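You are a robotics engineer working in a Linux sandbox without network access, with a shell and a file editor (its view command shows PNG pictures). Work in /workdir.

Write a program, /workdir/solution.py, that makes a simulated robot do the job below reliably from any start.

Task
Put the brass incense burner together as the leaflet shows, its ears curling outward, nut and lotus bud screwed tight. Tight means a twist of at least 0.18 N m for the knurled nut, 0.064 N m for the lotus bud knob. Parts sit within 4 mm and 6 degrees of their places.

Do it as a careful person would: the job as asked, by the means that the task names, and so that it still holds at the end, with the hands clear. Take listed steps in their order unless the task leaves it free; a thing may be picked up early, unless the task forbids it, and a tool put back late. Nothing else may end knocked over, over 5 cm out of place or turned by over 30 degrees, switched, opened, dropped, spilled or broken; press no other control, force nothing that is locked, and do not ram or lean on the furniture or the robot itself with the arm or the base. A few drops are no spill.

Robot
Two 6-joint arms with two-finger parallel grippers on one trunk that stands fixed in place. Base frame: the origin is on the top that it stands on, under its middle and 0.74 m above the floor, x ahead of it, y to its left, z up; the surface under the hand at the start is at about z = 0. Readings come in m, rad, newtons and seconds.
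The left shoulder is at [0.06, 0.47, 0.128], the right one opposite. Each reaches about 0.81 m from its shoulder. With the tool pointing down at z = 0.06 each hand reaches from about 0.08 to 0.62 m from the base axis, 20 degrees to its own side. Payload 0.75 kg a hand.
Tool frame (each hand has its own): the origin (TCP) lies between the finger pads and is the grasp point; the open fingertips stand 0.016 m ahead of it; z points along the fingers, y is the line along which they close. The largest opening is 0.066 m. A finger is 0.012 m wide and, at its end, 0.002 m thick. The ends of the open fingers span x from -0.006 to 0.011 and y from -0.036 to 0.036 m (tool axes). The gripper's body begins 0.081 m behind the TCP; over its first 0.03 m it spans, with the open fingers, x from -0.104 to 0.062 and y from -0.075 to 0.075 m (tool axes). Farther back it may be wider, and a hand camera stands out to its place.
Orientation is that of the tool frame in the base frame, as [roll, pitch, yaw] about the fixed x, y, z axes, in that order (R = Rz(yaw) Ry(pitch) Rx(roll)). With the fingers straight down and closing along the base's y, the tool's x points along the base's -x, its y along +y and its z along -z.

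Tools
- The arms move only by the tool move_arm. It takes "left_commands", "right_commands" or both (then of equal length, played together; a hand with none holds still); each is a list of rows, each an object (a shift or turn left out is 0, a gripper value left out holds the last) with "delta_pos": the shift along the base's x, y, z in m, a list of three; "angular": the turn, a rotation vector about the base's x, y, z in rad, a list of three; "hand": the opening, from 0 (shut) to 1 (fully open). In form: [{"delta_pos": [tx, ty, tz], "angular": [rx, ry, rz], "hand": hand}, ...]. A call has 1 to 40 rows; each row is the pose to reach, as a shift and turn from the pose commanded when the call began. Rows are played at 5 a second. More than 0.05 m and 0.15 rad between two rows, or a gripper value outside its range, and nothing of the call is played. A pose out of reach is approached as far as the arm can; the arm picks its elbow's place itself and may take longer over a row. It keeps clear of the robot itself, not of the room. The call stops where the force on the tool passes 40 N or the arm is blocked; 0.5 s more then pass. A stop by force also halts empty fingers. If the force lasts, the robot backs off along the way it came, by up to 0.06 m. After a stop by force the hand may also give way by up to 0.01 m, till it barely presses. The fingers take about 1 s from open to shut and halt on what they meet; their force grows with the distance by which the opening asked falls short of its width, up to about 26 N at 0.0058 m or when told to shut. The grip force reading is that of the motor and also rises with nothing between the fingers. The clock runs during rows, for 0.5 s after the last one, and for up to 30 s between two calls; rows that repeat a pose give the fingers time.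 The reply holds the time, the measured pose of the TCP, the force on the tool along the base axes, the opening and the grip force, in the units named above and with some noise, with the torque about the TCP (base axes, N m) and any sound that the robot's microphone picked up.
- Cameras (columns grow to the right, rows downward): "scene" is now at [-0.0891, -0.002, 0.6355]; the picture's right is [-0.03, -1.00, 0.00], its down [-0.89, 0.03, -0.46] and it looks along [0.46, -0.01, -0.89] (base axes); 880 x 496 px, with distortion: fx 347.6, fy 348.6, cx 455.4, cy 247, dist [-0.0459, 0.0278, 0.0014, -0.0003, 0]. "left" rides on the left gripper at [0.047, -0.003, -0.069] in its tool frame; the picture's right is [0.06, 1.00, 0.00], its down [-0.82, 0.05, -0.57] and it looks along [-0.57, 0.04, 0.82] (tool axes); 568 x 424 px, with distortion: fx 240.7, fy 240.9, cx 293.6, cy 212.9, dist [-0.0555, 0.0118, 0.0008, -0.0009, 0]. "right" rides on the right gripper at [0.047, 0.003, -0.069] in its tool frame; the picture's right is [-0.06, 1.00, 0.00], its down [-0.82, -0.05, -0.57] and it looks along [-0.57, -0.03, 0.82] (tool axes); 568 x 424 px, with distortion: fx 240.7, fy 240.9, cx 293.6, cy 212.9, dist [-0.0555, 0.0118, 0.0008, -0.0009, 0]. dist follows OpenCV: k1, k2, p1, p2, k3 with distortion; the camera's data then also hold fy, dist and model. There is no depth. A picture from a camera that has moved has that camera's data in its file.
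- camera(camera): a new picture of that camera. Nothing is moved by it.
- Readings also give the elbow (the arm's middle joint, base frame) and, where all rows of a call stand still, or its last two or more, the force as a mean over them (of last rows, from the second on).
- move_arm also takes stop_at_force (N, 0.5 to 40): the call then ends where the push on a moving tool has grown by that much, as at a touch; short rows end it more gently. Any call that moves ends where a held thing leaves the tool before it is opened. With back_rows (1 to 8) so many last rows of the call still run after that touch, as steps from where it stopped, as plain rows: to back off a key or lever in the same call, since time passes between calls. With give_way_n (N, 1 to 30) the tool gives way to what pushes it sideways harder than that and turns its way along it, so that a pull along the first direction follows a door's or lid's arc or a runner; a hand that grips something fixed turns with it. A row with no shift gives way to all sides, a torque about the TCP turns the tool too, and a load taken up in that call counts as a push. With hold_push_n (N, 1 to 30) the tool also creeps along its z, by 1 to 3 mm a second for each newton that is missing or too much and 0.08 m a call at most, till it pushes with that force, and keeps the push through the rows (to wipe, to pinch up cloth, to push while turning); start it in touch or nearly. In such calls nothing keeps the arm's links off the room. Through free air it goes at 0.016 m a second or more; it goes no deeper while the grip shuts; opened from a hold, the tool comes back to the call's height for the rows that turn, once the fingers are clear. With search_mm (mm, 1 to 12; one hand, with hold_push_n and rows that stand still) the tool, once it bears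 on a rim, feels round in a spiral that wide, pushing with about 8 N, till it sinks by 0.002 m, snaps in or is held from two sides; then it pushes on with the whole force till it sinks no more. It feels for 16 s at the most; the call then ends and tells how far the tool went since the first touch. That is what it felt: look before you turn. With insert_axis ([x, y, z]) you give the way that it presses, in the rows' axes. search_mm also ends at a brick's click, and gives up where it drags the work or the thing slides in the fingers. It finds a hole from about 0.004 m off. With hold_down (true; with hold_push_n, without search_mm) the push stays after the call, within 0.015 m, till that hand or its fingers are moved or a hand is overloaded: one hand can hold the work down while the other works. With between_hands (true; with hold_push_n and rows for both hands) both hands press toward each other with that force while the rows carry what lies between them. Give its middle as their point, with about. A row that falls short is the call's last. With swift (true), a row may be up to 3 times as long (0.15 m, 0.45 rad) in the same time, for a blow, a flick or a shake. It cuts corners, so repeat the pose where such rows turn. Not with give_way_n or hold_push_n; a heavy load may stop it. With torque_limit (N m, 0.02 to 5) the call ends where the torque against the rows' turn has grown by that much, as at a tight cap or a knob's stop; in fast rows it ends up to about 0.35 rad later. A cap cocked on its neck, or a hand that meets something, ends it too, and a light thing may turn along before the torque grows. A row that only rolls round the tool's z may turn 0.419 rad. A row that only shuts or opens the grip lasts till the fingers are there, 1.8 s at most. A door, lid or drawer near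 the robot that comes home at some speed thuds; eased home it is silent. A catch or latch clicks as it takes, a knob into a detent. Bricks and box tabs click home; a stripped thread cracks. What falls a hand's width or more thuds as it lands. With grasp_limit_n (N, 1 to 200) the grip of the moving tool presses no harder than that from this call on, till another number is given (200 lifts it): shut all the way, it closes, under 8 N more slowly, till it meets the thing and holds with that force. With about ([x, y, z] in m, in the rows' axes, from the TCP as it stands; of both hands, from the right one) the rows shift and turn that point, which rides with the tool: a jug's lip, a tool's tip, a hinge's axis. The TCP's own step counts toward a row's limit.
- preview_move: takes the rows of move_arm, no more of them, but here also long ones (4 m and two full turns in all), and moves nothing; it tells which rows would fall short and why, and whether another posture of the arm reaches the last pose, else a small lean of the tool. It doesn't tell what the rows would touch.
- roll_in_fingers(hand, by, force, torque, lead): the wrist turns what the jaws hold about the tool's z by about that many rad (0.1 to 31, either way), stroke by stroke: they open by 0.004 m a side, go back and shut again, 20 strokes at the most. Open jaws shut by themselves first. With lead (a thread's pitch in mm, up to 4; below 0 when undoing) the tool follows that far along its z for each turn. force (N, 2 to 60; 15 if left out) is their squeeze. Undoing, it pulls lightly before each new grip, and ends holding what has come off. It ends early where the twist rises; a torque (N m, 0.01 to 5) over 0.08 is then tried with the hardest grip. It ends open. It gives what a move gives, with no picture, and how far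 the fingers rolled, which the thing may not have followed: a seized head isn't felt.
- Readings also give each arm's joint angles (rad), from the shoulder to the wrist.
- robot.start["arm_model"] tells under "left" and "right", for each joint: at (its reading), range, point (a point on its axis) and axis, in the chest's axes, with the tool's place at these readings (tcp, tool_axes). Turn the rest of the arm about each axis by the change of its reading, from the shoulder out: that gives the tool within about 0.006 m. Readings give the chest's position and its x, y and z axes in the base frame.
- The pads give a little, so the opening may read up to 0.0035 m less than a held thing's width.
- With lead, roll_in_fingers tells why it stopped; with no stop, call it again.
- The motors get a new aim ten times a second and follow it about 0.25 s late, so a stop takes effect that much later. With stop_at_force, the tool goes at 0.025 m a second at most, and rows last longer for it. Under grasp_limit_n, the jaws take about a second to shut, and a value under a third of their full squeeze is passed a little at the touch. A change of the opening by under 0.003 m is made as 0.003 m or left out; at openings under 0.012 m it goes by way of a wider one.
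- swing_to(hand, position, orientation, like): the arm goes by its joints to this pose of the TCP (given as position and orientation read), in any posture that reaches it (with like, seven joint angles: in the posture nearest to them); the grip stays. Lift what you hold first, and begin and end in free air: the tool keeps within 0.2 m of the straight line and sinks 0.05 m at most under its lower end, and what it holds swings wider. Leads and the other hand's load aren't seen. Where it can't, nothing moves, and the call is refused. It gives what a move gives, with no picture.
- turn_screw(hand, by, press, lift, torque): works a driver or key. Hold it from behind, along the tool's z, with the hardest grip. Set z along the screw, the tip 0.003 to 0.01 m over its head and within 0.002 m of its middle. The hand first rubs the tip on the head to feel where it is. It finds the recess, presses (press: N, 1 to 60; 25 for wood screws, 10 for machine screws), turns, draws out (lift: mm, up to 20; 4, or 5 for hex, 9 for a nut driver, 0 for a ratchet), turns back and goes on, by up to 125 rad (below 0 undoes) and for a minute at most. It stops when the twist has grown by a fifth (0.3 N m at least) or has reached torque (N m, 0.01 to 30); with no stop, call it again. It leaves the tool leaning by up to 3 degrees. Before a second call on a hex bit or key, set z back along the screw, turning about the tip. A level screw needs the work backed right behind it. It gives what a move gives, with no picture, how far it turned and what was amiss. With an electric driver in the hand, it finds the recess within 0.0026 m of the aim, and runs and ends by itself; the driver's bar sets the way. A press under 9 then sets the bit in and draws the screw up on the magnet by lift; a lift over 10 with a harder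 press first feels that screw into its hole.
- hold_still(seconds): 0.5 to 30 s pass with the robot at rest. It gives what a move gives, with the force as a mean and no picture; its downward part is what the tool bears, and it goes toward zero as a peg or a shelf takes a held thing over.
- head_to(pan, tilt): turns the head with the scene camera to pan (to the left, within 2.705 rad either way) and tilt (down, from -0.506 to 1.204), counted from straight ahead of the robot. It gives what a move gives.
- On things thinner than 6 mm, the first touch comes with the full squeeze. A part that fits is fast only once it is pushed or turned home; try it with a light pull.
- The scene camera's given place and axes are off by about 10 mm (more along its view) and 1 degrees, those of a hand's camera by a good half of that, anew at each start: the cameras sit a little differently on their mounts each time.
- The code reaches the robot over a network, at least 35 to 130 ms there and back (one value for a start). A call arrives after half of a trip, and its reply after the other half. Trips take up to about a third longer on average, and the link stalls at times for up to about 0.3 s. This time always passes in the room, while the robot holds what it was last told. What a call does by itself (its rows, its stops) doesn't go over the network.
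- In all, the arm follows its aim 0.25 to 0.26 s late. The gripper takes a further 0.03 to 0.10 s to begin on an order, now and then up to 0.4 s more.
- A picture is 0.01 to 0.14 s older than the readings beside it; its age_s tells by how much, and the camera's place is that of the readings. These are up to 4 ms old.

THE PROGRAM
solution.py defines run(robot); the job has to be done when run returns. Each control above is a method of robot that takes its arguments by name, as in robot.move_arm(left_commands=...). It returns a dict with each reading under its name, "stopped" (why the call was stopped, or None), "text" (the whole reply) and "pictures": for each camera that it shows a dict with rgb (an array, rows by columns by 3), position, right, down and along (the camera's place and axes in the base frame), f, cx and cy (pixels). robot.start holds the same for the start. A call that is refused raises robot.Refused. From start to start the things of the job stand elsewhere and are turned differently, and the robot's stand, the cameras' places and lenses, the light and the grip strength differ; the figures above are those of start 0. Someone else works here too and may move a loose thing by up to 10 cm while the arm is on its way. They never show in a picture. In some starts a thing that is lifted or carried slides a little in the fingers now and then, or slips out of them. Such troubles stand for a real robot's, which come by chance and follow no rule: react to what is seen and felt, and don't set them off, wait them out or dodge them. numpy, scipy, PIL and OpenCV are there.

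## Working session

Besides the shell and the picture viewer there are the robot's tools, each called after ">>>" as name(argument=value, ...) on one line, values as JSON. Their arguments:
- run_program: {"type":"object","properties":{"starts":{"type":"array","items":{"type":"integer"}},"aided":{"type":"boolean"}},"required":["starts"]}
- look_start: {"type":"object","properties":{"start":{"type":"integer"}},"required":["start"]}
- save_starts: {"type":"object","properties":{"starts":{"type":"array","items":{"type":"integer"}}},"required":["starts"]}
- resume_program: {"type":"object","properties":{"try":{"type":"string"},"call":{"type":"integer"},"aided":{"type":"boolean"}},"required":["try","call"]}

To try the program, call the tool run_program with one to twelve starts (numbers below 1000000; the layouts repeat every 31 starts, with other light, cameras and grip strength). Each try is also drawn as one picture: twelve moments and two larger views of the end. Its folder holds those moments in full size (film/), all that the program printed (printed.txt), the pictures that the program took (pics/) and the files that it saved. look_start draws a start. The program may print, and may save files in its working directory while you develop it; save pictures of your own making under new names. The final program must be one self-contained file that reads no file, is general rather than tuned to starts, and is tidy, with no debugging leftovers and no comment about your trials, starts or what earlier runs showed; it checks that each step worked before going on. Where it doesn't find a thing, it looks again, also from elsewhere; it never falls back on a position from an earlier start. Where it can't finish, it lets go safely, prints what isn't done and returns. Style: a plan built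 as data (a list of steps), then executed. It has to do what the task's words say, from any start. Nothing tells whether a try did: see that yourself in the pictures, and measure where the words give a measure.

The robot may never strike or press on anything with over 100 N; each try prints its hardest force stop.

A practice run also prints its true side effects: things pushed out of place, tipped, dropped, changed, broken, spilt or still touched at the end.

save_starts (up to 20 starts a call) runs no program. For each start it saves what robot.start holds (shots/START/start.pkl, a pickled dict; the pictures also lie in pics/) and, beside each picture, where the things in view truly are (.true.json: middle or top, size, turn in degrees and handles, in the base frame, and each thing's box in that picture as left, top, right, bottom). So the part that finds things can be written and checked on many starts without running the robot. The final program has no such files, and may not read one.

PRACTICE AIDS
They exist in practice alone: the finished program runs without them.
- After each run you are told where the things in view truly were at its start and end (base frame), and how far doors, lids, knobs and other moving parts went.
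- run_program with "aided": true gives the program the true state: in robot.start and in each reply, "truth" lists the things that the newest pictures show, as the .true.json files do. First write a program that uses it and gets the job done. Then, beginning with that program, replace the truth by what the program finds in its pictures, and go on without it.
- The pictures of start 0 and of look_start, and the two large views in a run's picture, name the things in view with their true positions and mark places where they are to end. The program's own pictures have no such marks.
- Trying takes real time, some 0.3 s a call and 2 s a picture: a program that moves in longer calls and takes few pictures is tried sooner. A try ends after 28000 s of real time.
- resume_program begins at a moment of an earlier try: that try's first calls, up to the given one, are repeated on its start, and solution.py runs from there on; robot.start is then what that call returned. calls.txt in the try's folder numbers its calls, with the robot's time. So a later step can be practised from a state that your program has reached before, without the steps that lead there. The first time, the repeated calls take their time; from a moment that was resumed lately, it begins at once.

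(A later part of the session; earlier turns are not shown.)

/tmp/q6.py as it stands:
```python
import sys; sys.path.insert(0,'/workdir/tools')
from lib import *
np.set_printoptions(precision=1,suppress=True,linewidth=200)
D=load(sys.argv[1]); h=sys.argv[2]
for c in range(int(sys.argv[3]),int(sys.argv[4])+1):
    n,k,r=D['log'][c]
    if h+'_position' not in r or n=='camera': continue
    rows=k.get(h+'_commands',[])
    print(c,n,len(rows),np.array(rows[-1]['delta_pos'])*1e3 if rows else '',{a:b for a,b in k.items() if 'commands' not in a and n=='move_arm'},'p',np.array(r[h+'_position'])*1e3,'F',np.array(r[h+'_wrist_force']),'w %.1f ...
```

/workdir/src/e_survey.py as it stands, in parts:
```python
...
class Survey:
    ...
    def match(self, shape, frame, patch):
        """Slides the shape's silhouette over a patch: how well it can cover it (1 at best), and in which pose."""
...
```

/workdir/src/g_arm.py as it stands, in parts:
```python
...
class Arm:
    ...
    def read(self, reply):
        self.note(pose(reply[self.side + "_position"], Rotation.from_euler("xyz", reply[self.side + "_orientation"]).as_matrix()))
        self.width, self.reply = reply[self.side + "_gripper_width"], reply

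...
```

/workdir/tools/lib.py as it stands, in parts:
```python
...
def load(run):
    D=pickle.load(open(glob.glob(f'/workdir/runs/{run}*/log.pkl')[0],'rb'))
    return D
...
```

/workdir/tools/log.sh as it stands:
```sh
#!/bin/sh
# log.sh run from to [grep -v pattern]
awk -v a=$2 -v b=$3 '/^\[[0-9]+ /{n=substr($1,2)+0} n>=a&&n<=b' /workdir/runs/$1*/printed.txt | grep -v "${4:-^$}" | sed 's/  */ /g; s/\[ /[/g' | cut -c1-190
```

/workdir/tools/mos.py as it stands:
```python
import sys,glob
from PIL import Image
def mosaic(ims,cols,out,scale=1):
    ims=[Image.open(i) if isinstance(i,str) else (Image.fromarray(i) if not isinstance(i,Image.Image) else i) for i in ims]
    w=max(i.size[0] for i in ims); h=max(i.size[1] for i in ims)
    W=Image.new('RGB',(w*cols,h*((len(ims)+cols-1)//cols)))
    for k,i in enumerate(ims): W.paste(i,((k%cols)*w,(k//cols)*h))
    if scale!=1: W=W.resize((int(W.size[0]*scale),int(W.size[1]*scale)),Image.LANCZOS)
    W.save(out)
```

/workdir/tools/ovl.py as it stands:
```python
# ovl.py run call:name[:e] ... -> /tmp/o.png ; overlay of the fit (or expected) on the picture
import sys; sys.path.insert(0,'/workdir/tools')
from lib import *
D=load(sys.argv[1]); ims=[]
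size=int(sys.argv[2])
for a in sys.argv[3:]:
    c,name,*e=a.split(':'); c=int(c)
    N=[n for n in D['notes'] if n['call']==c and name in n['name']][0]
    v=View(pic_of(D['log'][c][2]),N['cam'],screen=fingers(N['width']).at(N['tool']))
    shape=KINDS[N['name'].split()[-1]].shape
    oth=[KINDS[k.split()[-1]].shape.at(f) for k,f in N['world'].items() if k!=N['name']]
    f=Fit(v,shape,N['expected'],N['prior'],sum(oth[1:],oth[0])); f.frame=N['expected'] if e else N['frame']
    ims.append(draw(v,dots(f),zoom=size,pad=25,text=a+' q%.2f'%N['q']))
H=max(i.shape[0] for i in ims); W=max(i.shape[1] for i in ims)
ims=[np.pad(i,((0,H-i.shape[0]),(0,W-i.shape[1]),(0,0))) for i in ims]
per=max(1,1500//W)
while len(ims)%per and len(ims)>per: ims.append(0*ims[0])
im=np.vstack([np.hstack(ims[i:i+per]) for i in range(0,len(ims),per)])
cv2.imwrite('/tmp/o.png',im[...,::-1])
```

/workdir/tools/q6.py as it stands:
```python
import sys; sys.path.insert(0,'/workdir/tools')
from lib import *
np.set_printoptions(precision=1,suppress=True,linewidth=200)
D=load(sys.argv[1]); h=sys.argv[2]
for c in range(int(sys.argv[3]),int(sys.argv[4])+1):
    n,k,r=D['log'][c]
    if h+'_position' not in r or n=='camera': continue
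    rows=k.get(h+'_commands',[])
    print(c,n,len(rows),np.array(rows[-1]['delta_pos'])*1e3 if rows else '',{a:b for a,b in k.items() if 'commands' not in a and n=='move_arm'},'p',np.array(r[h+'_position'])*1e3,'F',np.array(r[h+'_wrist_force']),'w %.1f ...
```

>>> run_program(starts=[1,2,5,6,7,8], aided=true)

```text
start 1: the program ran to its end; ended at 827 s after 557 calls; force stops 0; side effects: none; picture: runs/021_start1/film.png
truly, at the start (base frame, m): burner foot middle [0.229, 0.051, 0.04], turned 95.0 degrees; burner stem middle [0.338, 0.167, 0.018], turned -99.0 degrees; burner bowl middle [0.233, -0.147, 0.028], turned 43.0 degrees; burner ear middle [0.348, -0.319, 0.05], turned 109.0 degrees; burner ear middle [0.373, -0.393, 0.05], turned -71.0 degrees; burner neck middle [0.046, 0.211, 0.014], turned -107.0 degrees; copper ash cup middle [0.285, 0.342, 0.018], turned 11.0 degrees; burner lid middle [0.077, -0.137, 0.037], turned 78.0 degrees; knurled nut middle [0.17, 0.173, 0.013], turned -153.0 degrees; lotus bud knob middle [0.356, 0.084, 0.013], turned -64.0 degrees; ear stand middle [0.36, -0.356, 0.014], turned 109.0 degrees
truly, at the end (base frame, m): burner foot middle [0.229, 0.05, 0.04], turned 94.0 degrees; burner bowl middle [0.229, 0.05, 0.088], turned 117.0 degrees; burner ear middle [0.19, 0.221, 0.005], turned 169.0 degrees; burner ear middle [0.267, -0.024, 0.122], turned -63.0 degrees; burner neck middle [0.23, 0.049, 0.123], turned -78.0 degrees; burner lid middle [0.23, 0.048, 0.156], turned -18.0 degrees; lotus bud knob middle [0.23, 0.048, 0.203], turned -60.0 degrees; ear stand middle [0.351, -0.351, 0.014], turned 110.0 degrees
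                                                                                                                                                                                                                                                                                                                                                                                                                                                                                           
[548 814s] BACK OUT

start 2: the program ran to its end; ended at 378 s after 256 calls; force stops 0; side effects: none; picture: runs/021_start2/film.png
truly, at the start (base frame, m): burner foot middle [0.213, 0.104, 0.04], turned 106.0 degrees; burner stem middle [0.315, 0.308, 0.018], turned -140.0 degrees; burner bowl middle [0.131, -0.112, 0.028], turned 88.0 degrees; burner ear middle [0.294, -0.246, 0.05], turned 76.0 degrees; burner ear middle [0.274, -0.322, 0.05], turned -104.0 degrees; burner neck middle [0.039, 0.148, 0.014], turned 99.0 degrees; copper ash cup middle [0.172, 0.353, 0.018], turned 72.0 degrees; burner lid middle [0.059, -0.269, 0.037], turned 159.0 degrees; knurled nut middle [0.032, 0.343, 0.013], turned 111.0 degrees; lotus bud knob middle [0.303, -0.045, 0.013], turned 133.0 degrees; ear stand middle [0.284, -0.284, 0.014], turned 76.0 degrees
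truly, at the end (base frame, m): burner foot middle [0.199, 0.047, 0.04], turned 108.0 degrees; burner bowl middle [0.199, 0.047, 0.088], turned -4.0 degrees; burner ear middle [0.294, -0.246, 0.05], turned 76.0 degrees; burner ear middle [0.274, -0.322, 0.05], turned -104.0 degrees; burner neck middle [0.039, 0.148, 0.014], turned 99.0 degrees; copper ash cup middle [0.172, 0.353, 0.018], turned 72.0 degrees; burner lid middle [0.059, -0.269, 0.037], turned 159.0 degrees; knurled nut middle [0.191, 0.028, 0.078], turned -150.0 degrees; lotus bud knob middle [0.371, 0.145, 0.021], turned -90.0 degrees; ear stand middle [0.284, -0.284, 0.014], turned 76.0 degrees
                                                                                                                                                                                                                                                                                                                                                                                                                                                                                           
[249 372s] BACK OUT

start 5: the program ran to its end; ended at 525 s after 321 calls; force stops 1, the hardest at 40 N; side effects: none; picture: runs/021_start5/film.png
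truly, at the start (base frame, m): burner foot middle [0.275, -0.044, 0.04], turned -86.0 degrees; burner stem middle [0.113, 0.011, 0.018], turned 49.0 degrees; burner bowl middle [0.298, 0.142, 0.028], turned -90.0 degrees; burner ear middle [0.133, 0.236, 0.05], turned -52.0 degrees; burner ear middle [0.086, 0.299, 0.05], turned 128.0 degrees; burner neck middle [0.276, -0.31, 0.014], turned 128.0 degrees; copper ash cup middle [0.289, -0.477, 0.018], turned -119.0 degrees; burner lid middle [0.444, 0.199, 0.037], turned 14.0 degrees; knurled nut middle [0.112, -0.107, 0.013], turned 153.0 degrees; lotus bud knob middle [0.461, -0.025, 0.013], turned 100.0 degrees; leaflet middle [0.647, -0.02, 0.133], turned -91.0 degrees; ear stand middle [0.11, 0.267, 0.014], turned -52.0 degrees
truly, at the end (base frame, m): burner foot middle [0.274, -0.044, 0.04], turned -86.0 degrees; burner stem middle [0.274, -0.044, 0.042], turned 54.0 degrees; burner bowl middle [0.274, -0.044, 0.088], turned -25.0 degrees; burner ear middle [0.133, 0.236, 0.05], turned -52.0 degrees; burner ear middle [0.086, 0.299, 0.05], turned 128.0 degrees; burner neck middle [0.276, -0.31, 0.014], turned 128.0 degrees; copper ash cup middle [0.289, -0.477, 0.018], turned -119.0 degrees; burner lid middle [0.444, 0.199, 0.037], turned 14.0 degrees; knurled nut middle [0.26, -0.035, 0.077], turned 133.0 degrees; lotus bud knob middle [0.461, -0.025, 0.013], turned 100.0 degrees; ear stand middle [0.11, 0.267, 0.014], turned -52.0 degrees
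                                                                                                                                                                                                                                                                                                                                                                                                                                                                                           
[312 513s] BACK OUT

start 6: the program ran to its end; ended at 834 s after 558 calls; force stops 0; side effects: none; picture: runs/021_start6/film.png
truly, at the start (base frame, m): burner foot middle [0.184, -0.092, 0.04], turned -97.0 degrees; burner stem middle [0.319, -0.001, 0.018], turned -53.0 degrees; burner bowl middle [0.156, 0.183, 0.028], turned 1.0 degrees; burner ear middle [0.345, 0.338, 0.05], turned -57.0 degrees; burner ear middle [0.304, 0.405, 0.05], turned 123.0 degrees; burner neck middle [0.453, -0.315, 0.014], turned -162.0 degrees; copper ash cup middle [0.253, -0.248, 0.018], turned 34.0 degrees; burner lid middle [0.328, 0.152, 0.037], turned -44.0 degrees; knurled nut middle [0.288, -0.354, 0.013], turned -115.0 degrees; lotus bud knob middle [0.45, -0.118, 0.013], turned 58.0 degrees; leaflet middle [0.623, 0.002, 0.133], turned -99.0 degrees; ear stand middle [0.324, 0.372, 0.014], turned -57.0 degrees
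truly, at the end (base frame, m): burner foot middle [0.186, -0.094, 0.04], turned -99.0 degrees; burner bowl middle [0.186, -0.094, 0.088], turned -110.0 degrees; burner ear middle [0.215, -0.015, 0.122], turned 70.0 degrees; burner ear middle [0.099, -0.312, 0.019], turned 66.0 degrees; burner neck middle [0.186, -0.093, 0.123], turned -91.0 degrees; burner lid middle [0.186, -0.09, 0.156], turned 147.0 degrees; lotus bud knob middle [0.186, -0.09, 0.203], turned 19.0 degrees; ear stand middle [0.325, 0.372, 0.014], turned -57.0 degrees
                                                                                                                                                                                                                                                                                                                                                                                                                                                                                           
[549 822s] BACK OUT

start 7: the program ran to its end; ended at 1108 s after 747 calls; force stops 0; side effects: none; picture: runs/021_start7/film.png
truly, at the start (base frame, m): burner foot middle [0.269, -0.076, 0.04], turned 8.0 degrees; burner stem middle [0.147, -0.098, 0.018], turned 164.0 degrees; burner bowl middle [0.134, 0.162, 0.028], turned 91.0 degrees; burner ear middle [0.225, 0.307, 0.05], turned -114.0 degrees; burner ear middle [0.258, 0.377, 0.05], turned 66.0 degrees; burner neck middle [0.374, -0.238, 0.014], turned -22.0 degrees; copper ash cup middle [0.416, -0.379, 0.018], turned -169.0 degrees; burner lid middle [0.296, 0.071, 0.037], turned 97.0 degrees; knurled nut middle [0.158, 0.007, 0.013], turned -107.0 degrees; lotus bud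 knob middle [0.453, 0.188, 0.013], turned -154.0 degrees; ear stand middle [0.242, 0.342, 0.014], turned -114.0 degrees; leaflet middle [0.611, 0.069, 0.133], turned -87.0 degrees
truly, at the end (base frame, m): burner foot middle [0.274, -0.08, 0.04], turned 1.0 degrees; burner stem middle [0.274, -0.08, 0.042], turned 164.0 degrees; burner bowl middle [0.274, -0.08, 0.088], turned 132.0 degrees; burner ear middle [0.219, -0.017, 0.122], turned 132.0 degrees; burner ear middle [0.329, -0.143, 0.122], turned -48.0 degrees; burner neck middle [0.275, -0.081, 0.123], turned 110.0 degrees; burner lid middle [0.274, -0.081, 0.156], turned -45.0 degrees; lotus bud knob middle [0.274, -0.081, 0.203], turned -77.0 degrees; ear stand middle [0.241, 0.347, 0.014], turned -113.0 degrees
                                                                                                                                                                                                                                                                                                                                                                                                                                                                                          
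[738 1094s] BACK OUT

start 8: the program ran to its end; ended at 212 s after 154 calls; force stops 13, the hardest at 40 N; side effects: burner foot is still touched; picture: runs/021_start8/film.png
truly, at the start (base frame, m): burner foot middle [0.411, -0.142, 0.04], turned -180.0 degrees; burner stem middle [0.298, -0.368, 0.018], turned -37.0 degrees; burner bowl middle [0.154, 0.056, 0.028], turned 169.0 degrees; burner ear middle [0.267, 0.193, 0.05], turned -52.0 degrees; burner ear middle [0.22, 0.255, 0.05], turned 128.0 degrees; burner neck middle [0.189, -0.182, 0.014], turned 175.0 degrees; copper ash cup middle [0.199, -0.306, 0.018], turned 170.0 degrees; burner lid middle [0.478, 0.238, 0.037], turned -113.0 degrees; knurled nut middle [0.032, -0.302, 0.013], turned 44.0 degrees; lotus bud knob middle [0.186, -0.068, 0.013], turned -34.0 degrees; ear stand middle [0.243, 0.224, 0.014], turned -52.0 degrees; leaflet middle [0.618, -0.175, 0.133], turned -85.0 degrees
truly, at the end (base frame, m): burner foot middle [0.286, 0.023, 0.04], turned -169.0 degrees; burner stem middle [0.298, -0.368, 0.018], turned -37.0 degrees; burner bowl middle [0.149, 0.055, 0.028], turned 164.0 degrees; burner ear middle [0.267, 0.193, 0.05], turned -52.0 degrees; burner ear middle [0.22, 0.255, 0.05], turned 128.0 degrees; burner neck middle [0.189, -0.182, 0.014], turned 175.0 degrees; copper ash cup middle [0.199, -0.306, 0.018], turned 170.0 degrees; burner lid middle [0.478, 0.238, 0.037], turned -113.0 degrees; knurled nut middle [0.032, -0.302, 0.013], turned 44.0 degrees; lotus bud knob middle [0.186, -0.068, 0.013], turned -34.0 degrees; ear stand middle [0.243, 0.224, 0.014], turned -52.0 degrees; leaflet middle [0.618, -0.175, 0.133], turned -85.0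 degrees
rm']
[154 212s] FINISH FAILED Traceback (most recent call last):
  File "solution.py", line 2030, in steps
    try: w.perform(Work.finish, None); REC.camera(camera='scene')
         ~~~~~~~~~^^^^^^^^^^^^^^^^^^^
  File "solution.py", line 1875, in perform
    raise Trouble(str(trouble))
<run_path>.Trouble: the right arm was stopped: stopped in row 2 (right hand): the force on the tool passed its limit at 40 N (the readings are from after the stop); the commanded pose is now the measured one
```

```bash
cd /workdir; cat > tools/ev.sh <<'E'
#!/bin/sh
for d in /workdir/runs/$1*; do echo "=== $d"; grep -E "TROUBLE|LOSE|JUMP|!!|CRASH|GIVEN|ALL DONE" $d/printed.txt | grep -v "torque grew" | sed 's/(the readings are.*one//; s/; the commanded pose is now the measured one//; s/  */ /g' | cut -c1-150 | head -${2:-14}; done
E
chmod +x tools/ev.sh; tools/ev.sh 021
```

```text
=== /workdir/runs/021_start1
[46 98s] JUMP stem [0.338, 0.167, 0.018] [0.393, 0.197, 0.018] tilt 0
[74 134s] LOSE stem note_gone
[74 134s] TROUBLE the stem is not where it was ['put_on', 'carry', 'take_stock', 'note_gone', 'lose']
[316 481s] !! move_arm None ['heard: thud']
[548 814s] ALL DONE
=== /workdir/runs/021_start2
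[207 325s] LOSE nut regrip
[207 325s] TROUBLE the nut is not where it was ['perform', 'screw', 'regrip', 'lose']
[221 348s] TROUBLE no hand gets there to look ['screw', 'put_on', 'carry', 'inspect', 'go_to_see']
[228 354s] TROUBLE no hand gets there to look ['screw', 'put_on', 'carry', 'inspect', 'go_to_see']
[235 360s] TROUBLE no hand gets there to look ['screw', 'put_on', 'carry', 'inspect', 'go_to_see']
[242 366s] TROUBLE no hand gets there to look ['screw', 'put_on', 'carry', 'inspect', 'go_to_see']
[249 372s] TROUBLE no hand gets there to look ['screw', 'put_on', 'carry', 'inspect', 'go_to_see']
[249 372s] TROUBLE no hand gets there to look ['_run_module_as_main', '_run_code', '<module>', 'run', 'steps', 'perform']
[249 372s] GIVEN UP
=== /workdir/runs/021_start5
[156 244s] !! move_arm stopped in row 4 (right hand): the force on the tool passed its limit at 40 N []
[157 245s] TROUBLE the right arm was stopped: stopped in row 4 (right hand): the force on the tool passed its limit at 40 N ['fit_in', 'settle', 'line
[165 255s] LOSE foot fit_in
[165 255s] TROUBLE the foot is not where it was ['<lambda>', 'fit_in', 'lose']
[215 322s] LOSE nut regrip
[215 322s] TROUBLE the nut is not where it was ['perform', 'screw', 'regrip', 'lose']
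[248 392s] TROUBLE the nut is not to be seen ['_run_code', '<module>', 'run', 'steps', 'perform', 'find']
[280 453s] TROUBLE the nut is not to be seen ['_run_code', '<module>', 'run', 'steps', 'perform', 'find']
[312 513s] TROUBLE the nut is not to be seen ['_run_code', '<module>', 'run', 'steps', 'perform', 'find']
[312 513s] TROUBLE the nut is not to be seen ['_run_module_as_main', '_run_code', '<module>', 'run', 'steps', 'perform']
[312 513s] GIVEN UP
=== /workdir/runs/021_start6
[549 822s] ALL DONE
=== /workdir/runs/021_start7
[738 1094s] ALL DONE
=== /workdir/runs/021_start8
[35 55s] !! move_arm stopped in row 2 (right hand): the force on the tool passed its limit at 40 N []
[36 56s] TROUBLE the right arm was stopped: stopped in row 2 (right hand): the force on the tool passed its limit at 40 N ['<lambda>', 'set_down', 'se
[43 70s] !! move_arm stopped in row 3 (right hand): the force on the tool passed its limit at 40 N []
[44 70s] TROUBLE the right arm was stopped: stopped in row 3 (right hand): the force on the tool passed its limit at 40 N ['carry', '<lambda>', 'set_d
[51 83s] !! move_arm stopped in row 3 (right hand): the force on the tool passed its limit at 40 N []
[52 84s] TROUBLE the right arm was stopped: stopped in row 3 (right hand): the force on the tool passed its limit at 40 N ['carry', '<lambda>', 'set_d
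[59 97s] !! move_arm stopped in row 3 (right hand): the force on the tool passed its limit at 40 N []
[60 98s] TROUBLE the right arm was stopped: stopped in row 3 (right hand): the force on the tool passed its limit at 40 N ['carry', '<lambda>', 'set_d
[67 111s] !! move_arm stopped in row 4 (right hand): the force on the tool passed its limit at 40 N []
[68 112s] TROUBLE the right arm was stopped: stopped in row 4 (right hand): the force on the tool passed its limit at 40 N ['carry', '<lambda>', 'set_
[75 123s] !! move_arm stopped in row 4 (right hand): the force on the tool passed its limit at 40 N []
[76 124s] TROUBLE the right arm was stopped: stopped in row 4 (right hand): the force on the tool passed its limit at 40 N ['carry', '<lambda>', 'set_
[76 124s] TROUBLE the right arm was stopped: stopped in row 4 (right hand): the force on the tool passed its limit at 40 N ['_run_module_as_main', '_r
[76 124s] GIVEN UP
```

```bash
cd /workdir; tools/log.sh 021_start8 9 37 "found True" | cut -c1-150;  python tools/q6.py 021_start8 right 22 36; echo; tools/log.sh 021_start2 160 208 | cut -c1-150
```

```text
[11 16s] fit l stand q 0.25 n 104 s 5 [-12.3 -18.9 -3.1] [-0.8 -0.7 1.4]
[11 16s] fit l bowl q 0.54 n 449 s 12 [1.1 -5. 3. ] [-2.6 1.6 5.4]
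[11 16s] fit l lid q 0.57 n 66 s 4 [-4.8 5. -2.6] [-1. 0.9 6.5]
[11 16s] fit l neck q 0.45 n 15 s 3 [-0.7 -6.9 1.4] [-0. -0.1 0. ]
[11 16s] stand err [0.3 0.7 0.1] tilt 0 | bowl err [-0.5 -1.7 -0. ] tilt 0 | lid err [-2.1 0. -0.5] tilt 0 | neck err [-0.2 -0.4 0. ] tilt 0
[14 25s] fit r neck q 0.54 n 72 s 11 [3.2 9.6 -16.1] [2.6 -1. -0.1]
[14 25s] fit r foot q 0.63 n 166 s 5 [2.2 -6.4 6.4] [-1.1 -1.7 0.6]
[14 25s] fit r cup q 0.00 n 0 s 0 [0. 0. 0.] [0. 0. 0.]
[14 25s] fit r bowl q 0.53 n 96 s 5 [-4.2 8.7 -1.9] [0.2 -0.1 -0.7]
[14 25s] neck err [-1.8 -3.1 -0. ] tilt 0 | foot err [3.3 -3.4 0. ] tilt 0 | cup err [2.2 0.4 -0. ] tilt 0 | bowl err [-2.8 1.8 -0. ] tilt 0
[14 25s] == mark set_out foot
[15 25s] TAKE foot right pitch 15 cost 16.8 final
[17 32s] fit r foot q 0.70 n 293 s 3 [-2. 0.4 3.1] [-0.3 -0.5 0. ]
[17 32s] foot err [2.3 -3.1 0. ] tilt 0
[19 34s] fit r foot q 0.72 n 316 s 1 [-0.1 -0.2 1.5] [-0.3 -0.1 -0. ]
[19 34s] foot err [2.1 -3. 0. ] tilt 0
[21 35s] fit r foot q 0.69 n 327 s 1 [0.2 -0.1 0.8] [-0.2 -0.1 -0. ]
[21 35s] foot err [2. -2.8 0. ] tilt 0
[24 38s] fit r foot q 0.75 n 357 s 1 [-0. 0.1 1. ] [-0.3 0. -0. ]
[24 38s] foot err [2.1 -2.6 0. ] tilt 0
[29 44s] gripped width 7.6 off [0.9 0. 0.1]
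[31 46s] fit r foot q 0.69 n 300 s 1 [0.4 0. 0.5] [0.8 -0.8 0. ]
[31 46s] foot err [1.7 -2.2 0.8] tilt 2
[31 46s] SET DOWN foot [325. 75. 0.]
[33 53s] fit r foot q 0.74 n 300 s 0 [0. -0.1 0.1] [0.1 0.1 -0. ]
[33 53s] foot err [4.6 -0.5 0.9] tilt 3
[35 55s] !! move_arm stopped in row 2 (right hand): the force on the tool passed its limit at 40 N (the readings are from after the stop); the command
[36 56s] TROUBLE the right arm was stopped: stopped in row 2 (right hand): the force on the tool passed its limit at 40 N (the readings are from after
[36 56s] BACK OUT
22 move_arm 4 [  3.9  -0.8 -17.7] {} p [ 413.4 -136.7   66.9] F [2.4 2.5 5.3] w 38.0 q [0.76, 0.35, 1.67, 0.0, 0.83, -0.06] 
23 move_arm 2 [-1.8  3.4 12. ] {} p [ 412.8 -136.    66. ] F [ 3.6  2.5 -1.9] w 38.0 q [0.76, 0.35, 1.67, -0.0, 0.83, -0.05] 
25 move_arm 2 [-2.  -1.3  1.6] {} p [ 411.1 -136.8   65.5] F [ 4.9  4.4 -2.4] w 38.0 q [0.76, 0.35, 1.68, -0.0, 0.83, -0.05] 
26 move_arm 2 [5.9 6.5 9. ] {} p [ 413.1 -133.4   68.7] F [-1.9 -2.1 -4.7] w 38.0 q [0.76, 0.35, 1.67, 0.0, 0.83, -0.06] 
27 move_arm 2 [-3.  -8.7 -6.6] {} p [ 411.6 -137.7   65. ] F [ 6.1  6.1 -3.8] w 38.0 q [0.76, 0.35, 1.68, -0.0, 0.83, -0.05] 
28 move_arm 2 [0.7 6.8 6.7] {} p [ 412.3 -134.9   68.1] F [-2.7 -2.4 -6.1] w 38.0 q [0.76, 0.35, 1.67, -0.0, 0.83, -0.05] 
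29 move_arm 2 [0. 0. 0.] {'grasp_limit_n': 200} p [ 412.7 -134.9   68.6] F [ 0.6  0.5 -4.8] w 7.6 q [0.76, 0.35, 1.67, 0.0, 0.83, -0.06] 
30 move_arm 6 [-1.1 -0.7 35.2] {} p [ 407.6 -138.7   79.1] F [  1.2   0.3 -22.6] w 7.6 q [0.76, 0.35, 1.62, 0.0, 0.94, -0.06] 
32 move_arm 15 [-94.8 219.  -15.3] {} p [317.9  82.5  78.7] F [-12.7 -29.5 -17.8] w 7.6 q [1.13, 0.86, 0.73, 0.0, 1.33, -0.06] 
34 move_arm 2 [ 1.2  2.  12.7] {} p [318.2  85.1  66.7] F [16.3 33.5 -4.5] w 7.6 q [1.14, 0.85, 0.78, 0.0, 1.26, -0.07] 
35 move_arm 2 [ 2.6 -1.8 14.6] {} p [318.3  85.   66.6] F [ -5.3 -10.7  -2.8] w 7.6 q [1.13, 0.85, 0.8, 0.0, 1.25, -0.07] stopped in row 2 (right hand):
36 swing_to 0  {} p [318.2  85.   66.8] F [10.7 24.2 -2.7] w 7.6 q [1.14, 0.84, 0.8, -0.0, 1.25, -0.07] 

[160 260s] lower from 16.0 to -16.0: at 5.8 side [-0.5 -0.9] F [-2. 2.3 4.6]
[165 266s] fit l nut q 0.52 n 133 s 7 [-0.2 -0.6 5.1] [0.2 -0.4 -2.4]
[165 266s] nut err [8.1 2.2 -0.5] tilt 0
[166 266s] TAKE nut right pitch 0 cost 0.1 final
[169 276s] fit r nut q 0.41 n 75 s 6 [-7.3 -1.4 -2.2] [0.5 0.7 2.1]
[169 276s] nut err [4.5 1.4 -0.5] tilt 0
[173 280s] fit r nut q 0.30 n 96 s 1 [-0.6 -0.8 1.8] [-0.1 0.2 0.4]
[173 280s] nut err [4.3 1.2 -0.5] tilt 0
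[175 281s] fit r nut q 0.27 n 113 s 1 [0.1 -0. 1.5] [-0.4 0.1 -0.2]
[175 281s] nut err [4.3 1.2 -0.5] tilt 0
[177 283s] fit r nut q 0.27 n 135 s 1 [-0.2 -0.1 0.9] [-0.7 -0.1 -0.5]
[177 283s] nut err [4.2 1.2 -0.5] tilt 0
[178 285s] gripped width 25.3 off [-0.5 0.5 -1.7]
[180 286s] fit r nut q 0.25 n 133 s 0 [-0. 0.2 0.5] [-0.1 0.3 0.2]
[180 286s] nut err [3.2 0.2 0.4] tilt 1
[180 286s] == mark in nut
[180 286s] FIT IN nut
[182 292s] fit r nut q 0.36 n 130 s 0 [0.1 -0.3 0.5] [-0.3 -0.5 0.1]
[182 292s] fit r bowl q 0.61 n 468 s 0 [1.5 0.1 0.7] [0.3 -0.2 -0. ]
[182 292s] nut err [2.8 0.1 -0.6] tilt 0 | bowl err [3.4 1.4 0.1] tilt 0
[184 294s] fit r nut q 0.27 n 109 s 31 [1.6 -0.5 -0.5] [0.7 0.3 -0.1]
[184 294s] fit r bowl q 0.58 n 567 s 12 [-0.4 -0.5 1. ] [-0. 0.1 2.2]
[184 294s] nut err [3.4 3.5 -1.3] tilt 68 | bowl err [3.3 1.3 0.1] tilt 0
[188 299s] lower from 8.0 to -12.0: at 3.4 side [1.7 0.5] F [2. 6.3 4.7]
[189 300s] felt err [3. 3.5 -5.1] tilt 67 | err [3.4 0.9 0. ] tilt 0
[193 304s] fit r nut q 0.29 n 113 s 139 [-2.1 6.3 1.5] [-1.7 4.2 -0.1]
[193 304s] fit r bowl q 0.58 n 576 s 5 [-0.2 -0.4 -0.4] [-0.1 0.1 1.3]
[193 304s] nut err [3.2 3. -4.2] tilt 67 | bowl err [3.3 1.2 0. ] tilt 0
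[197 309s] lower from 21.5 to 2.5: at 5.5 side [-0.5 -0.3] F [-1. 2.2 6.6]
[199 313s] twist {'torque_limit': 0.11199999999999999, 'hold_push_n': 3} True roll 2.690 cmd 2.700 z 103.8 F [2.2 6.9 13.4] Tz 0.01 w 25.5
[202 318s] twist {} True roll -2.689 cmd -2.700 z 105.5 F [6.1 17.2 4.5] Tz 0.06 w 38.4
[203 318s] fit r bowl q 0.43 n 488 s 2 [-1.4 -1.1 1.3] [0.2 -0.4 0.1]
[203 318s] fit r nut q 0.28 n 132 s 13 [-2.4 -0.1 -1.4] [-1.1 0.9 -0.1]
[203 318s] bowl err [2.9 0.4 0. ] tilt 0 | nut err [25.2 -5.5 3.6] tilt 147
[207 325s] LOSE nut regrip
[207 325s] TROUBLE the nut is not where it was ['perform', 'screw', 'regrip', 'lose']
[207 325s] BACK OUT
```

View /workdir/runs/021_start8/film.png

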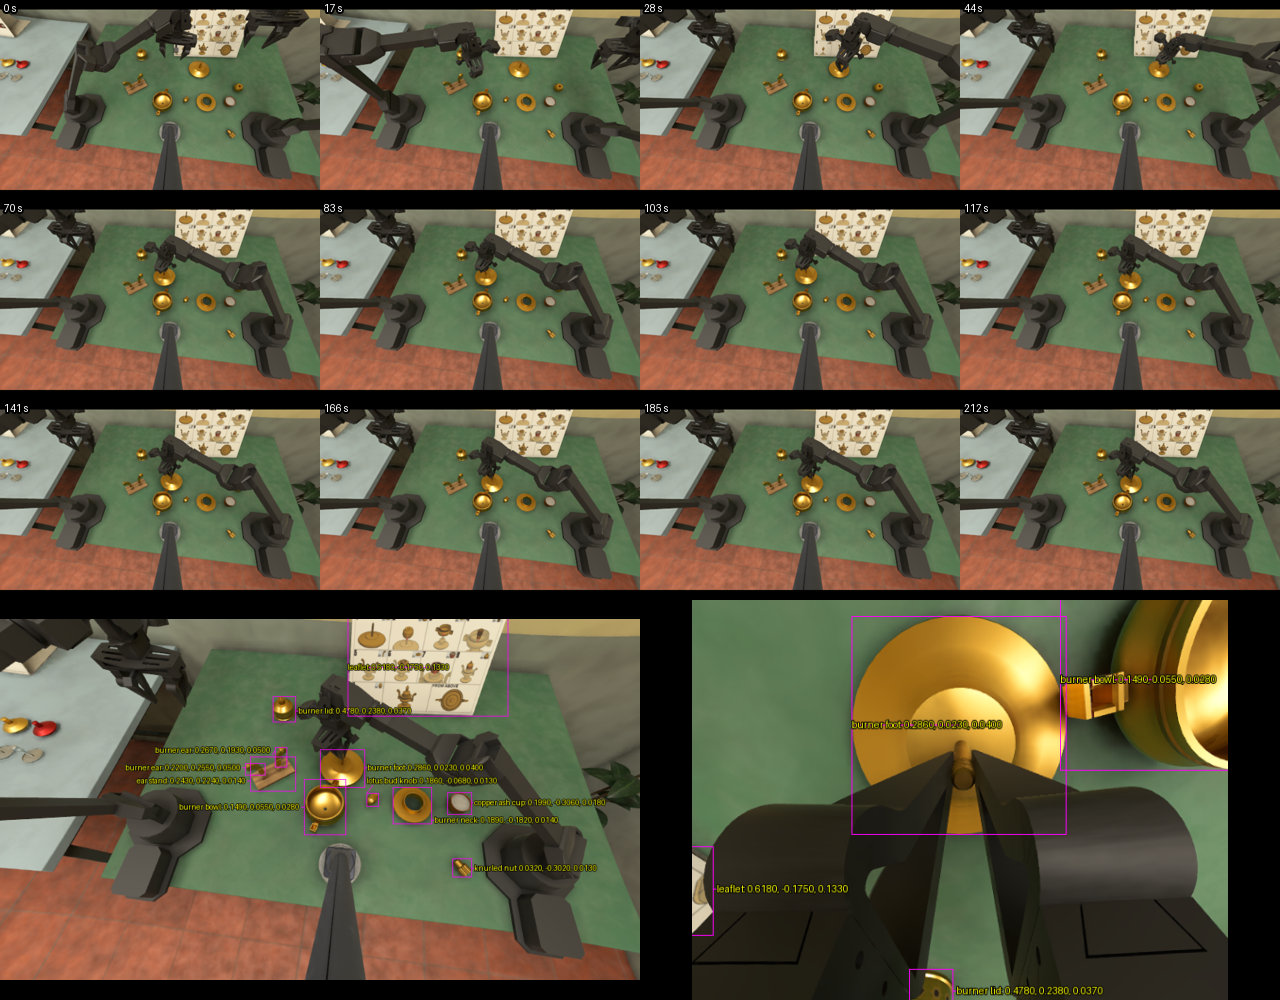

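```bash
cd /workdir; grep -E "TAKE|SET DOWN" runs/021_start2/printed.txt | head -3; python tools/q6.py 021_start2 left 24 42 | cut -c1-170; cat > /tmp/wt.py <<'E'
import sys; sys.path.insert(0,'/workdir/tools')
from lib import *
import re,collections
W=collections.defaultdict(list)
for run in sys.argv[1:]:
    D=load(run); txt=open(glob.glob(f'/workdir/runs/{run}*/printed.txt')[0]).read(); name=None
    for l in txt.split('\n'):
        m=re.match(r'\[(\d+) \d+s\] TAKE (.*) (left|right)',l)
        if m: name,h=m[2].split()[-1],m[3]
        m=re.match(r'\[(\d+) \d+s\] +gripped',l)
        if m:
            c=int(m[1]); a,b=D['log'][c][2],D['log'][c+1][2]
            W[name].append((b[h+'_wrist_force'][2],round((b[h+'_position'][2]-a[h+'_position'][2])*1e3),round(np.hypot(b[h+'_position'][0]-.06,abs(b[h+'_position'][1]-(.47 if h=='left' else -.47))),2)))
for k,v in W.items(): print(k,[tuple(map(float,x)) for x in v][:8])
E
python /tmp/wt.py 021_start1 021_start2 021_start6 021_start7 021_start8 020_start2
```

```text
[15 22s] TAKE foot left pitch 0 cost 10.3 final
[31 48s] SET DOWN foot [200.  50.   0.]
[47 76s] TAKE bud right pitch -39 cost 3.3 final
25 move_arm 4 [  2.4   1.5 -18.1] {} p [217.5 101.5  63.2] F [ 0.8 -2.6  2.8] w 38.0 q [1.18, 0.26, 1.79, -0.02, 1.09, -0.14] 
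26 move_arm 2 [-3.4  0.2  7.1] {} p [216.2 103.1  63.1] F [ 0.8  0.  -2.4] w 38.0 q [1.18, 0.26, 1.79, -0.02, 1.1, -0.13] 
28 move_arm 2 [ 0.7 -1.8  2.2] {} p [216.7 102.3  62.8] F [ 3.4 -7.9 -0.3] w 38.0 q [1.18, 0.26, 1.79, -0.02, 1.09, -0.14] 
29 move_arm 2 [0. 0. 0.] {'grasp_limit_n': 200} p [216.5 102.3  62.8] F [ 2.8 -6.5 -0.1] w 7.6 q [1.18, 0.26, 1.79, -0.02, 1.09, -0.14] 
30 move_arm 6 [ 0.9 -1.7 37.7] {} p [214.3 105.9  77.4] F [  1.6  -1.8 -22.4] w 7.6 q [1.18, 0.26, 1.74, -0.02, 1.19, -0.14] 
32 move_arm 6 [-15.1 -56.8 -11.2] {} p [199.5  49.1  81.4] F [ -4.4  13.9 -14.4] w 7.6 q [1.26, 0.4, 1.52, -0.01, 1.28, -0.05] 
34 move_arm 2 [  4.1   0.1 -10.3] {} p [201.6  45.1  75.1] F [ 0.  -1.9 -7.9] w 7.6 q [1.26, 0.4, 1.54, -0.02, 1.22, -0.05] 
35 move_arm 4 [-0.5 -0.5 -8.1] {} p [202.9  45.4  67. ] F [ 0.1 -0.6 -7.5] w 7.6 q [1.25, 0.41, 1.55, -0.01, 1.2, -0.06] 
36 move_arm 2 [-2.  -0.7 -4. ] {} p [203.1  45.1  63.2] F [ 1.8  0.1 -6.8] w 7.6 q [1.25, 0.42, 1.55, -0.01, 1.2, -0.06] 
37 move_arm 2 [ 0.  -0.1 -4. ] {} p [203.   44.9  62.4] F [1.  0.6 1.7] w 7.6 q [1.25, 0.42, 1.55, -0.01, 1.19, -0.05] 
38 move_arm 3 [ 0.  -0.1 -4. ] {} p [203.   44.9  62.4] F [ 1.5 -3.1  9.3] w 7.6 q [1.25, 0.41, 1.56, -0.01, 1.19, -0.05] 
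39 move_arm 2 [ 2.8 -1.5 11.7] {} p [202.9  44.9  62.4] F [ -3.2   5.4 -11. ] w 7.6 q [1.25, 0.41, 1.56, -0.01, 1.19, -0.05] 
40 move_arm 2 [0. 0. 0.] {} p [203.6  43.8  63.7] F [-0.8  2.4 -3.6] w 15.6 q [1.25, 0.41, 1.55, -0.01, 1.19, -0.06] 
41 move_arm 2 [0. 0. 0.] {} p [204.   43.1  65.1] F [-1.2  2.2 -4.7] w 37.6 q [1.25, 0.41, 1.55, -0.01, 1.19, -0.06] 
42 move_arm 5 [ 0.7 -1.8 49.3] {} p [205.4  39.2 110.7] F [-0.3 -0.5 -6.2] w 37.6 q [1.25, 0.37, 1.45, -0.01, 1.32, -0.06] 
nut [(-9.4, 36.0, 0.32), (-8.5, 28.0, 0.47), (-9.3, 37.0, 0.14), (-8.5, 32.0, 0.46), (-7.1, 33.0, 0.27), (-8.8, 34.0, 0.3), (-9.2, 27.0, 0.49), (-7.9, 33.0, 0.27)]
bud [(-7.4, 29.0, 0.48), (-8.2, 32.0, 0.38), (-8.2, 36.0, 0.49), (-5.1, 28.0, 0.53), (-8.0, 28.0, 0.47), (-6.2, 38.0, 0.49), (-8.3, 19.0, 0.67), (-10.8, 34.0, 0.29)]
stem [(-10.7, 24.0, 0.43), (-10.1, 31.0, 0.3), (-8.4, 23.0, 0.54), (-10.2, 32.0, 0.38), (-9.7, 31.0, 0.3)]
bowl [(-12.6, 27.0, 0.38), (-12.0, 24.0, 0.4), (-12.8, 28.0, 0.32), (-11.8, 31.0, 0.3), (-12.9, 29.0, 0.38)]
ear [(-8.2, 25.0, 0.32), (-8.0, 34.0, 0.32), (-8.6, 36.0, 0.26), (-8.5, 40.0, 0.31), (-8.6, 30.0, 0.22), (-8.0, 39.0, 0.23)]
neck [(-10.6, 33.0, 0.26), (-8.9, 27.0, 0.42), (-9.8, 26.0, 0.39)]
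cup [(-9.4, 35.0, 0.26), (-9.9, 33.0, 0.3), (-9.0, 36.0, 0.37)]
lid [(-9.4, 31.0, 0.34), (-10.2, 33.0, 0.41), (-9.6, 34.0, 0.47)]
foot [(-22.4, 15.0, 0.4), (-22.6, 11.0, 0.48), (-19.7, 13.0, 0.44)]
```

```bash
cd /workdir; python tools/q6.py 021_start2 right 178 199 | cut -c1-170; tools/log.sh 021_start5 148 216 "found True" | cut -c1-140; python tools/q6.py 021_start5 right 152 157 | cut -c1-170
```

```text
178 move_arm 2 [0. 0. 0.] {'grasp_limit_n': 200} p [ 394.4 -153.5   27.7] F [-1.6 -1.6  6.3] w 25.3 q [0.77, 0.5, 1.53, -0.04, 1.13, -0.09] 
179 move_arm 6 [ 3.5  3.  54.7] {} p [ 394.7 -153.9   59.4] F [-0.9 -1.5 -8.5] w 25.3 q [0.77, 0.47, 1.48, -0.04, 1.23, -0.1] 
181 move_arm 19 [-241.1  155.2   66.4] {} p [160.3   3.5 147.4] F [1.5 4.7 4.9] w 25.3 q [1.38, 0.48, 1.17, -0.04, 1.53, -0.15] 
183 move_arm 5 [ 46.   43.1 -19.7] {} p [201.4  47.1 122.5] F [-1.6 -6.  -0.7] w 25.5 q [1.32, 0.71, 0.85, -0.04, 1.61, -0.21] 
185 move_arm 2 [-9.3 -0.1  8.6] {} p [194.6  47.5 113.3] F [ 6.5 25.3  3.1] w 25.5 q [1.33, 0.69, 0.91, -0.04, 1.56, -0.21] 
186 move_arm 2 [ 4.4 -0.5  5. ] {} p [195.   46.8 116.7] F [-2.  -4.6 -8.3] w 25.5 q [1.33, 0.69, 0.9, -0.04, 1.57, -0.21] 
187 move_arm 3 [ 0.1 -0.4 -6.3] {} p [197.7  46.8 113.7] F [ 5.7 22.5  2.1] w 25.5 q [1.32, 0.69, 0.91, -0.04, 1.55, -0.21] 
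188 move_arm 3 [ -3.2   1.  -22.7] {} p [198.   47.4 111.6] F [2.  6.3 4.7] w 25.5 q [1.32, 0.69, 0.92, -0.04, 1.54, -0.21] 
189 move_arm 4 [ 0.4  1.5 11.8] {} p [197.4  47.5 118.8] F [ -5.6 -21.6  -6.6] w 25.5 q [1.32, 0.7, 0.88, -0.04, 1.58, -0.21] 
190 move_arm 2 [ 9.6 -3.6 -2.9] {} p [204.1  46.6 118.1] F [1.5 8.  4.8] w 25.5 q [1.31, 0.7, 0.88, -0.04, 1.57, -0.22] 
191 move_arm 2 [-3.9  0.5 -1.2] {} p [204.   46.2 115.6] F [2.3 9.4 4.5] w 25.5 q [1.31, 0.7, 0.89, -0.04, 1.56, -0.22] 
192 move_arm 2 [-0.8 -1.  17.3] {} p [202.2  46.1 115.4] F [ 5.8 17.9  1.2] w 25.5 q [1.32, 0.7, 0.9, -0.04, 1.56, -0.22] 
194 move_arm 4 [  0.1   0.5 -25.6] {} p [201.8  43.8 107.3] F [1.  3.9 3.1] w 25.5 q [1.32, 0.69, 0.92, -0.04, 1.55, -0.22] 
195 move_arm 3 [ 0.   0.1 -7. ] {} p [201.9  45.1 103.5] F [0.2 0.3 2.3] w 25.5 q [1.32, 0.7, 0.93, -0.04, 1.53, -0.22] 
196 move_arm 3 [ 3.3 -0.9 -4. ] {} p [202.   45.4 100.1] F [ 1.1  8.8 10.9] w 25.5 q [1.32, 0.7, 0.95, -0.04, 1.52, -0.23] 
197 move_arm 3 [ 0.  0. -1.] {} p [202.1  45.4 100.1] F [-1.   2.2  6.6] w 25.5 q [1.32, 0.69, 0.95, -0.04, 1.51, -0.22] 
198 move_arm 5 [0. 0. 0.] {'hold_push_n': 3} p [202.1  45.5 100.1] F [-3.3 -8.1  2.8] w 25.5 q [1.32, 0.69, 0.95, -0.04, 1.51, -0.22] 
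199 move_arm 8 [0. 0. 0.] {'torque_limit': 0.11199999999999999, 'hold_push_n': 3} p [202.5  46.8 100.2] F [ 2.2  6.9 13.4] w 25.5 q [1.32, 0.69, 0.96, -0.04, 1.5, 2.69] 
[149 231s] fit r nut q 0.35 n 144 s 1 [0.2 0.3 -0.4] [-0.1 0.2 0.3]
[149 231s] nut err [2.5 1.5 -0.5] tilt 0
[150 233s] gripped width 25.1 off [-0.7 0.7 -1.6]
[152 235s] fit r nut q 0.29 n 140 s 0 [0.4 0.3 -0.2] [-0.3 0.9 -0. ]
[152 235s] nut err [2.7 0.8 -0.9] tilt 1
[152 235s] == mark in nut
[152 235s] FIT IN nut
[154 240s] fit r nut q 0.31 n 139 s 0 [0.2 0.1 -0.3] [-0.2 0.5 -0. ]
[154 240s] fit r bowl q 0.66 n 463 s 4 [-3.8 1.8 1.6] [-0.3 -0.3 0. ]
[154 240s] nut err [4. 1.3 1.3] tilt 1 | bowl err [3.1 1.6 0.1] tilt 0
[156 244s] !! move_arm stopped in row 4 (right hand): the force on the tool passed its limit at 40 N (the readings are from after the stop);
[157 245s] TROUBLE the right arm was stopped: stopped in row 4 (right hand): the force on the tool passed its limit at 40 N (the readings ar
[157 245s] BACK OUT
[163 252s] == mark in nut
[163 252s] FIT IN nut
[165 255s] fit r nut q 0.18 n 115 s 37 [-1.3 0.2 -2. ] [4.5 -0.9 -0. ]
[165 255s] fit r bowl q 0.20 n 560 s 20 [2.1 5.2 1.1] [0.3 0.3 0.8]
[165 255s] nut err [2.6 -0.8 0.3] tilt 25 | bowl err [-1.9 0.6 -2.9] tilt 13
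[165 255s] LOSE foot fit_in
[165 255s] TROUBLE the foot is not where it was ['<lambda>', 'fit_in', 'lose']
[165 255s] BACK OUT
[173 267s] == mark in nut
[173 267s] FIT IN nut
[175 273s] fit r nut q 0.34 n 106 s 146 [0.8 1.4 0.4] [15.3 -16.2 -0.5]
[175 273s] fit r bowl q 0.61 n 506 s 2 [5.3 1.2 -0.6] [-0.7 -1.3 -1.8]
[175 273s] nut err [-1.7 -0.5 -0.5] tilt 27 | bowl err [1.5 0.5 0.1] tilt 0
[180 279s] fit r nut q 0.23 n 110 s 111 [0.7 -2.2 -3.2] [0.3 2.2 -0.3]
[180 279s] fit r bowl q 0.34 n 591 s 4 [-2.2 2.1 0.8] [-0.4 -0. 0.7]
[180 279s] nut err [0.8 -1.5 -5.1] tilt 75 | bowl err [2.8 2. 0.1] tilt 0
[189 289s] lower from 8.0 to -12.0: at -12.0 side [0.3 -0.1] F [7.2 17.5 0.4]
[190 291s] felt err [0.2 -0.9 -5.3] tilt 76 | err [3. 2.2 -0. ] tilt 0
[195 295s] fit r nut q 0.31 n 110 s 345 [2.5 -5.6 3.9] [3.7 0.1 -0.2]
[195 295s] fit r bowl q 0.32 n 564 s 0 [-0. -0.1 0.5] [-0.2 -0.1 -0.4]
[195 295s] nut err [0.8 -1.4 -4.7] tilt 75 | bowl err [2.9 2.2 0.1] tilt 0
[203 304s] lower from 21.5 to 2.5: at 5.2 side [-0.3 -0.1] F [2.9 7.5 15.6]
[205 308s] twist {'torque_limit': 0.11199999999999999, 'hold_push_n': 3} True roll 2.688 cmd 2.700 z 100.6 F [-0.1 -4. 2.5] Tz -0.04 w 24.9
[208 314s] twist {} True roll -2.686 cmd -2.700 z 101.7 F [0.7 -2.9 -1.8] Tz 0.02 w 37.6
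[209 314s] fit r bowl q 0.57 n 684 s 2 [-1.8 -1.5 0.6] [-0.3 -0.4 -0.4]
[209 314s] fit r nut q 0.26 n 144 s 25 [2.1 -0.7 -3.7] [1. 1.1 0.2]
[209 314s] bowl err [2.2 1.5 0.1] tilt 0 | nut err [18.4 -12.2 13. ] tilt 88
[215 322s] LOSE nut regrip
[215 322s] TROUBLE the nut is not where it was ['perform', 'screw', 'regrip', 'lose']
[215 322s] BACK OUT
153 move_arm 22 [256.5  99.5  86.9] {} p [341.7 -47.4 146.4] F [ 6.7 11.4  4.2] w 25.1 q [1.02, 0.57, 1.0, -0.09, 1.59, -0.18] 
155 move_arm 5 [-64.4   4.1 -28.5] {} p [323.  -60.5 139.3] F [32.9 10.  17. ] w 25.5 q [1.05, 0.44, 1.26, -0.13, 1.41, -0.07] 
156 move_arm 4 [-25.7   2.7 -27.9] {} p [322.  -62.9 137.8] F [1.3 2.9 0.1] w 25.3 q [1.06, 0.44, 1.26, -0.16, 1.42, -0.07] stopped in row 4 (right hand):
157 swing_to 0  {} p [322.5 -62.9 138.5] F [13.9  0.7 10.9] w 25.3 q [1.07, 0.44, 1.27, -0.18, 1.42, -0.06] 
```

```bash
cd /workdir/tools; OMP_NUM_THREADS=1 python ovl.py 021_start2 290 165:nut 173:nut 177:nut 180:nut 182:nut 184:nut 193:nut 203:nut 169:nut 175:nut; cd ..; for s in 1 6; do n=$(grep -n "mark in first ear" runs/021_start$s/printed.txt | cut -d: -f1); sed -n "$((n-3)),$((n+55))p" runs/021_start$s/printed.txt | grep -E "lower|mark|thud|ear err.*\|" | sed 's/  */ /g' | cut -c1-130; echo; done
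```

```text
[275 431s] == mark in first ear
[277 437s] first ear err [ 1.3 -3.6 5.7] tilt 3 | bowl err [0.3 1.8 0.1] tilt 0
[280 440s] first ear err [ 0.2 2.8 10.5] tilt 36 | bowl err [0.4 1.4 0.1] tilt 0
[285 445s] first ear err [-0.6 3. 9.6] tilt 38 | bowl err [0.4 1.3 0.1] tilt 0
[290 451s] lower from 25.6 to -6.0: at 25.5 side [-5.6 4.2] F [-0.8 17.6 18. ]
[295 455s] first ear err [ 2.4 -2.3 7.7] tilt 45 | bowl err [0.4 1.1 0.1] tilt 0
[300 461s] lower from 25.6 to -6.0: at 22.1 side [-0.2 0.7] F [-2.1 12.6 15. ]
[305 465s] first ear err [ 1.7 -1.5 5.3] tilt 46 | bowl err [0.5 1. 0.1] tilt 0
[314 479s] lower from 25.6 to -6.0: at -5.2 side [10.2 -4.2] F [-1.3 -9. 3.4]
[316 481s] !! move_arm None ['heard: thud']
[319 484s] == mark put_on second ear
[332 504s] == mark in second ear
[334 510s] second ear err [-0.4 0. 3.8] tilt 1 | bowl err [0.4 0.8 0.2] tilt 0
[337 512s] second ear err [-0.6 -1. 1.3] tilt 2 | bowl err [0.3 0.6 0.2] tilt 0
[340 515s] second ear err [-1. -0.8 1.4] tilt 1 | bowl err [0.1 0.5 0.2] tilt 0
[344 521s] lower from 25.6 to -6.0: at 1.5 side [ 0.6 -0.4] F [ 4.2 6.4 10.7]
[349 526s] == mark put_on neck

[227 356s] == mark in first ear
[230 371s] first ear err [1.2 3. 2.8] tilt 6 | bowl err [ 0.1 -1. 0.1] tilt 0
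[232 373s] first ear err [1.1 2.1 1.6] tilt 0 | bowl err [ 0.2 -1.2 0.1] tilt 0
[237 378s] first ear err [0.5 1.2 1.3] tilt 1 | bowl err [ 0.2 -0.9 0.1] tilt 0
[240 382s] lower from 25.6 to -6.0: at 18.3 side [ 0.1 -0.7] F [ 0.2 1. 10. ]
[245 386s] first ear err [0.8 2.3 0.5] tilt 6 | bowl err [ 0.2 -0.9 0.1] tilt 0
[249 392s] lower from 25.6 to -6.0: at 17.4 side [-0.3 -0.4] F [ 5.6 -17.8 1.1]
[252 394s] first ear err [ 1.8 2.4 -3.8] tilt 5 | bowl err [ 0.2 -0.8 0.1] tilt 0
[259 405s] lower from 25.6 to -6.0: at 6.8 side [-1. -3.5] F [ 3.3 -6.1 13.6]
[261 406s] first ear err [ 2. 5.8 -6.9] tilt 15 | bowl err [ 0.1 -0.8 0.1] tilt 0
[270 418s] lower from 25.6 to -6.0: at 2.2 side [-1.6 -2. ] F [-1.4 4. 7.2]
[275 424s] == mark put_on second ear
[287 438s] == mark in second ear
[289 445s] second ear err [ 1.3 -0.5 1.7] tilt 1 | bowl err [-0.2 -0.4 0.2] tilt 0
[291 447s] second ear err [0.8 0.4 1.6] tilt 1 | bowl err [-0.2 -0.3 0.2] tilt 0
[293 449s] second ear err [ 0.9 -0.2 1.3] tilt 2 | bowl err [-0.2 -0.3 0.2] tilt 0
[294 451s] lower from 25.6 to -6.0: at 22.8 side [ 0.7 -0.5] F [ 5.3 -16.7 2.7]
[298 454s] second ear err [ 1.2 -0.3 1.5] tilt 2 | bowl err [-0.2 -0.3 0.2] tilt 0
```

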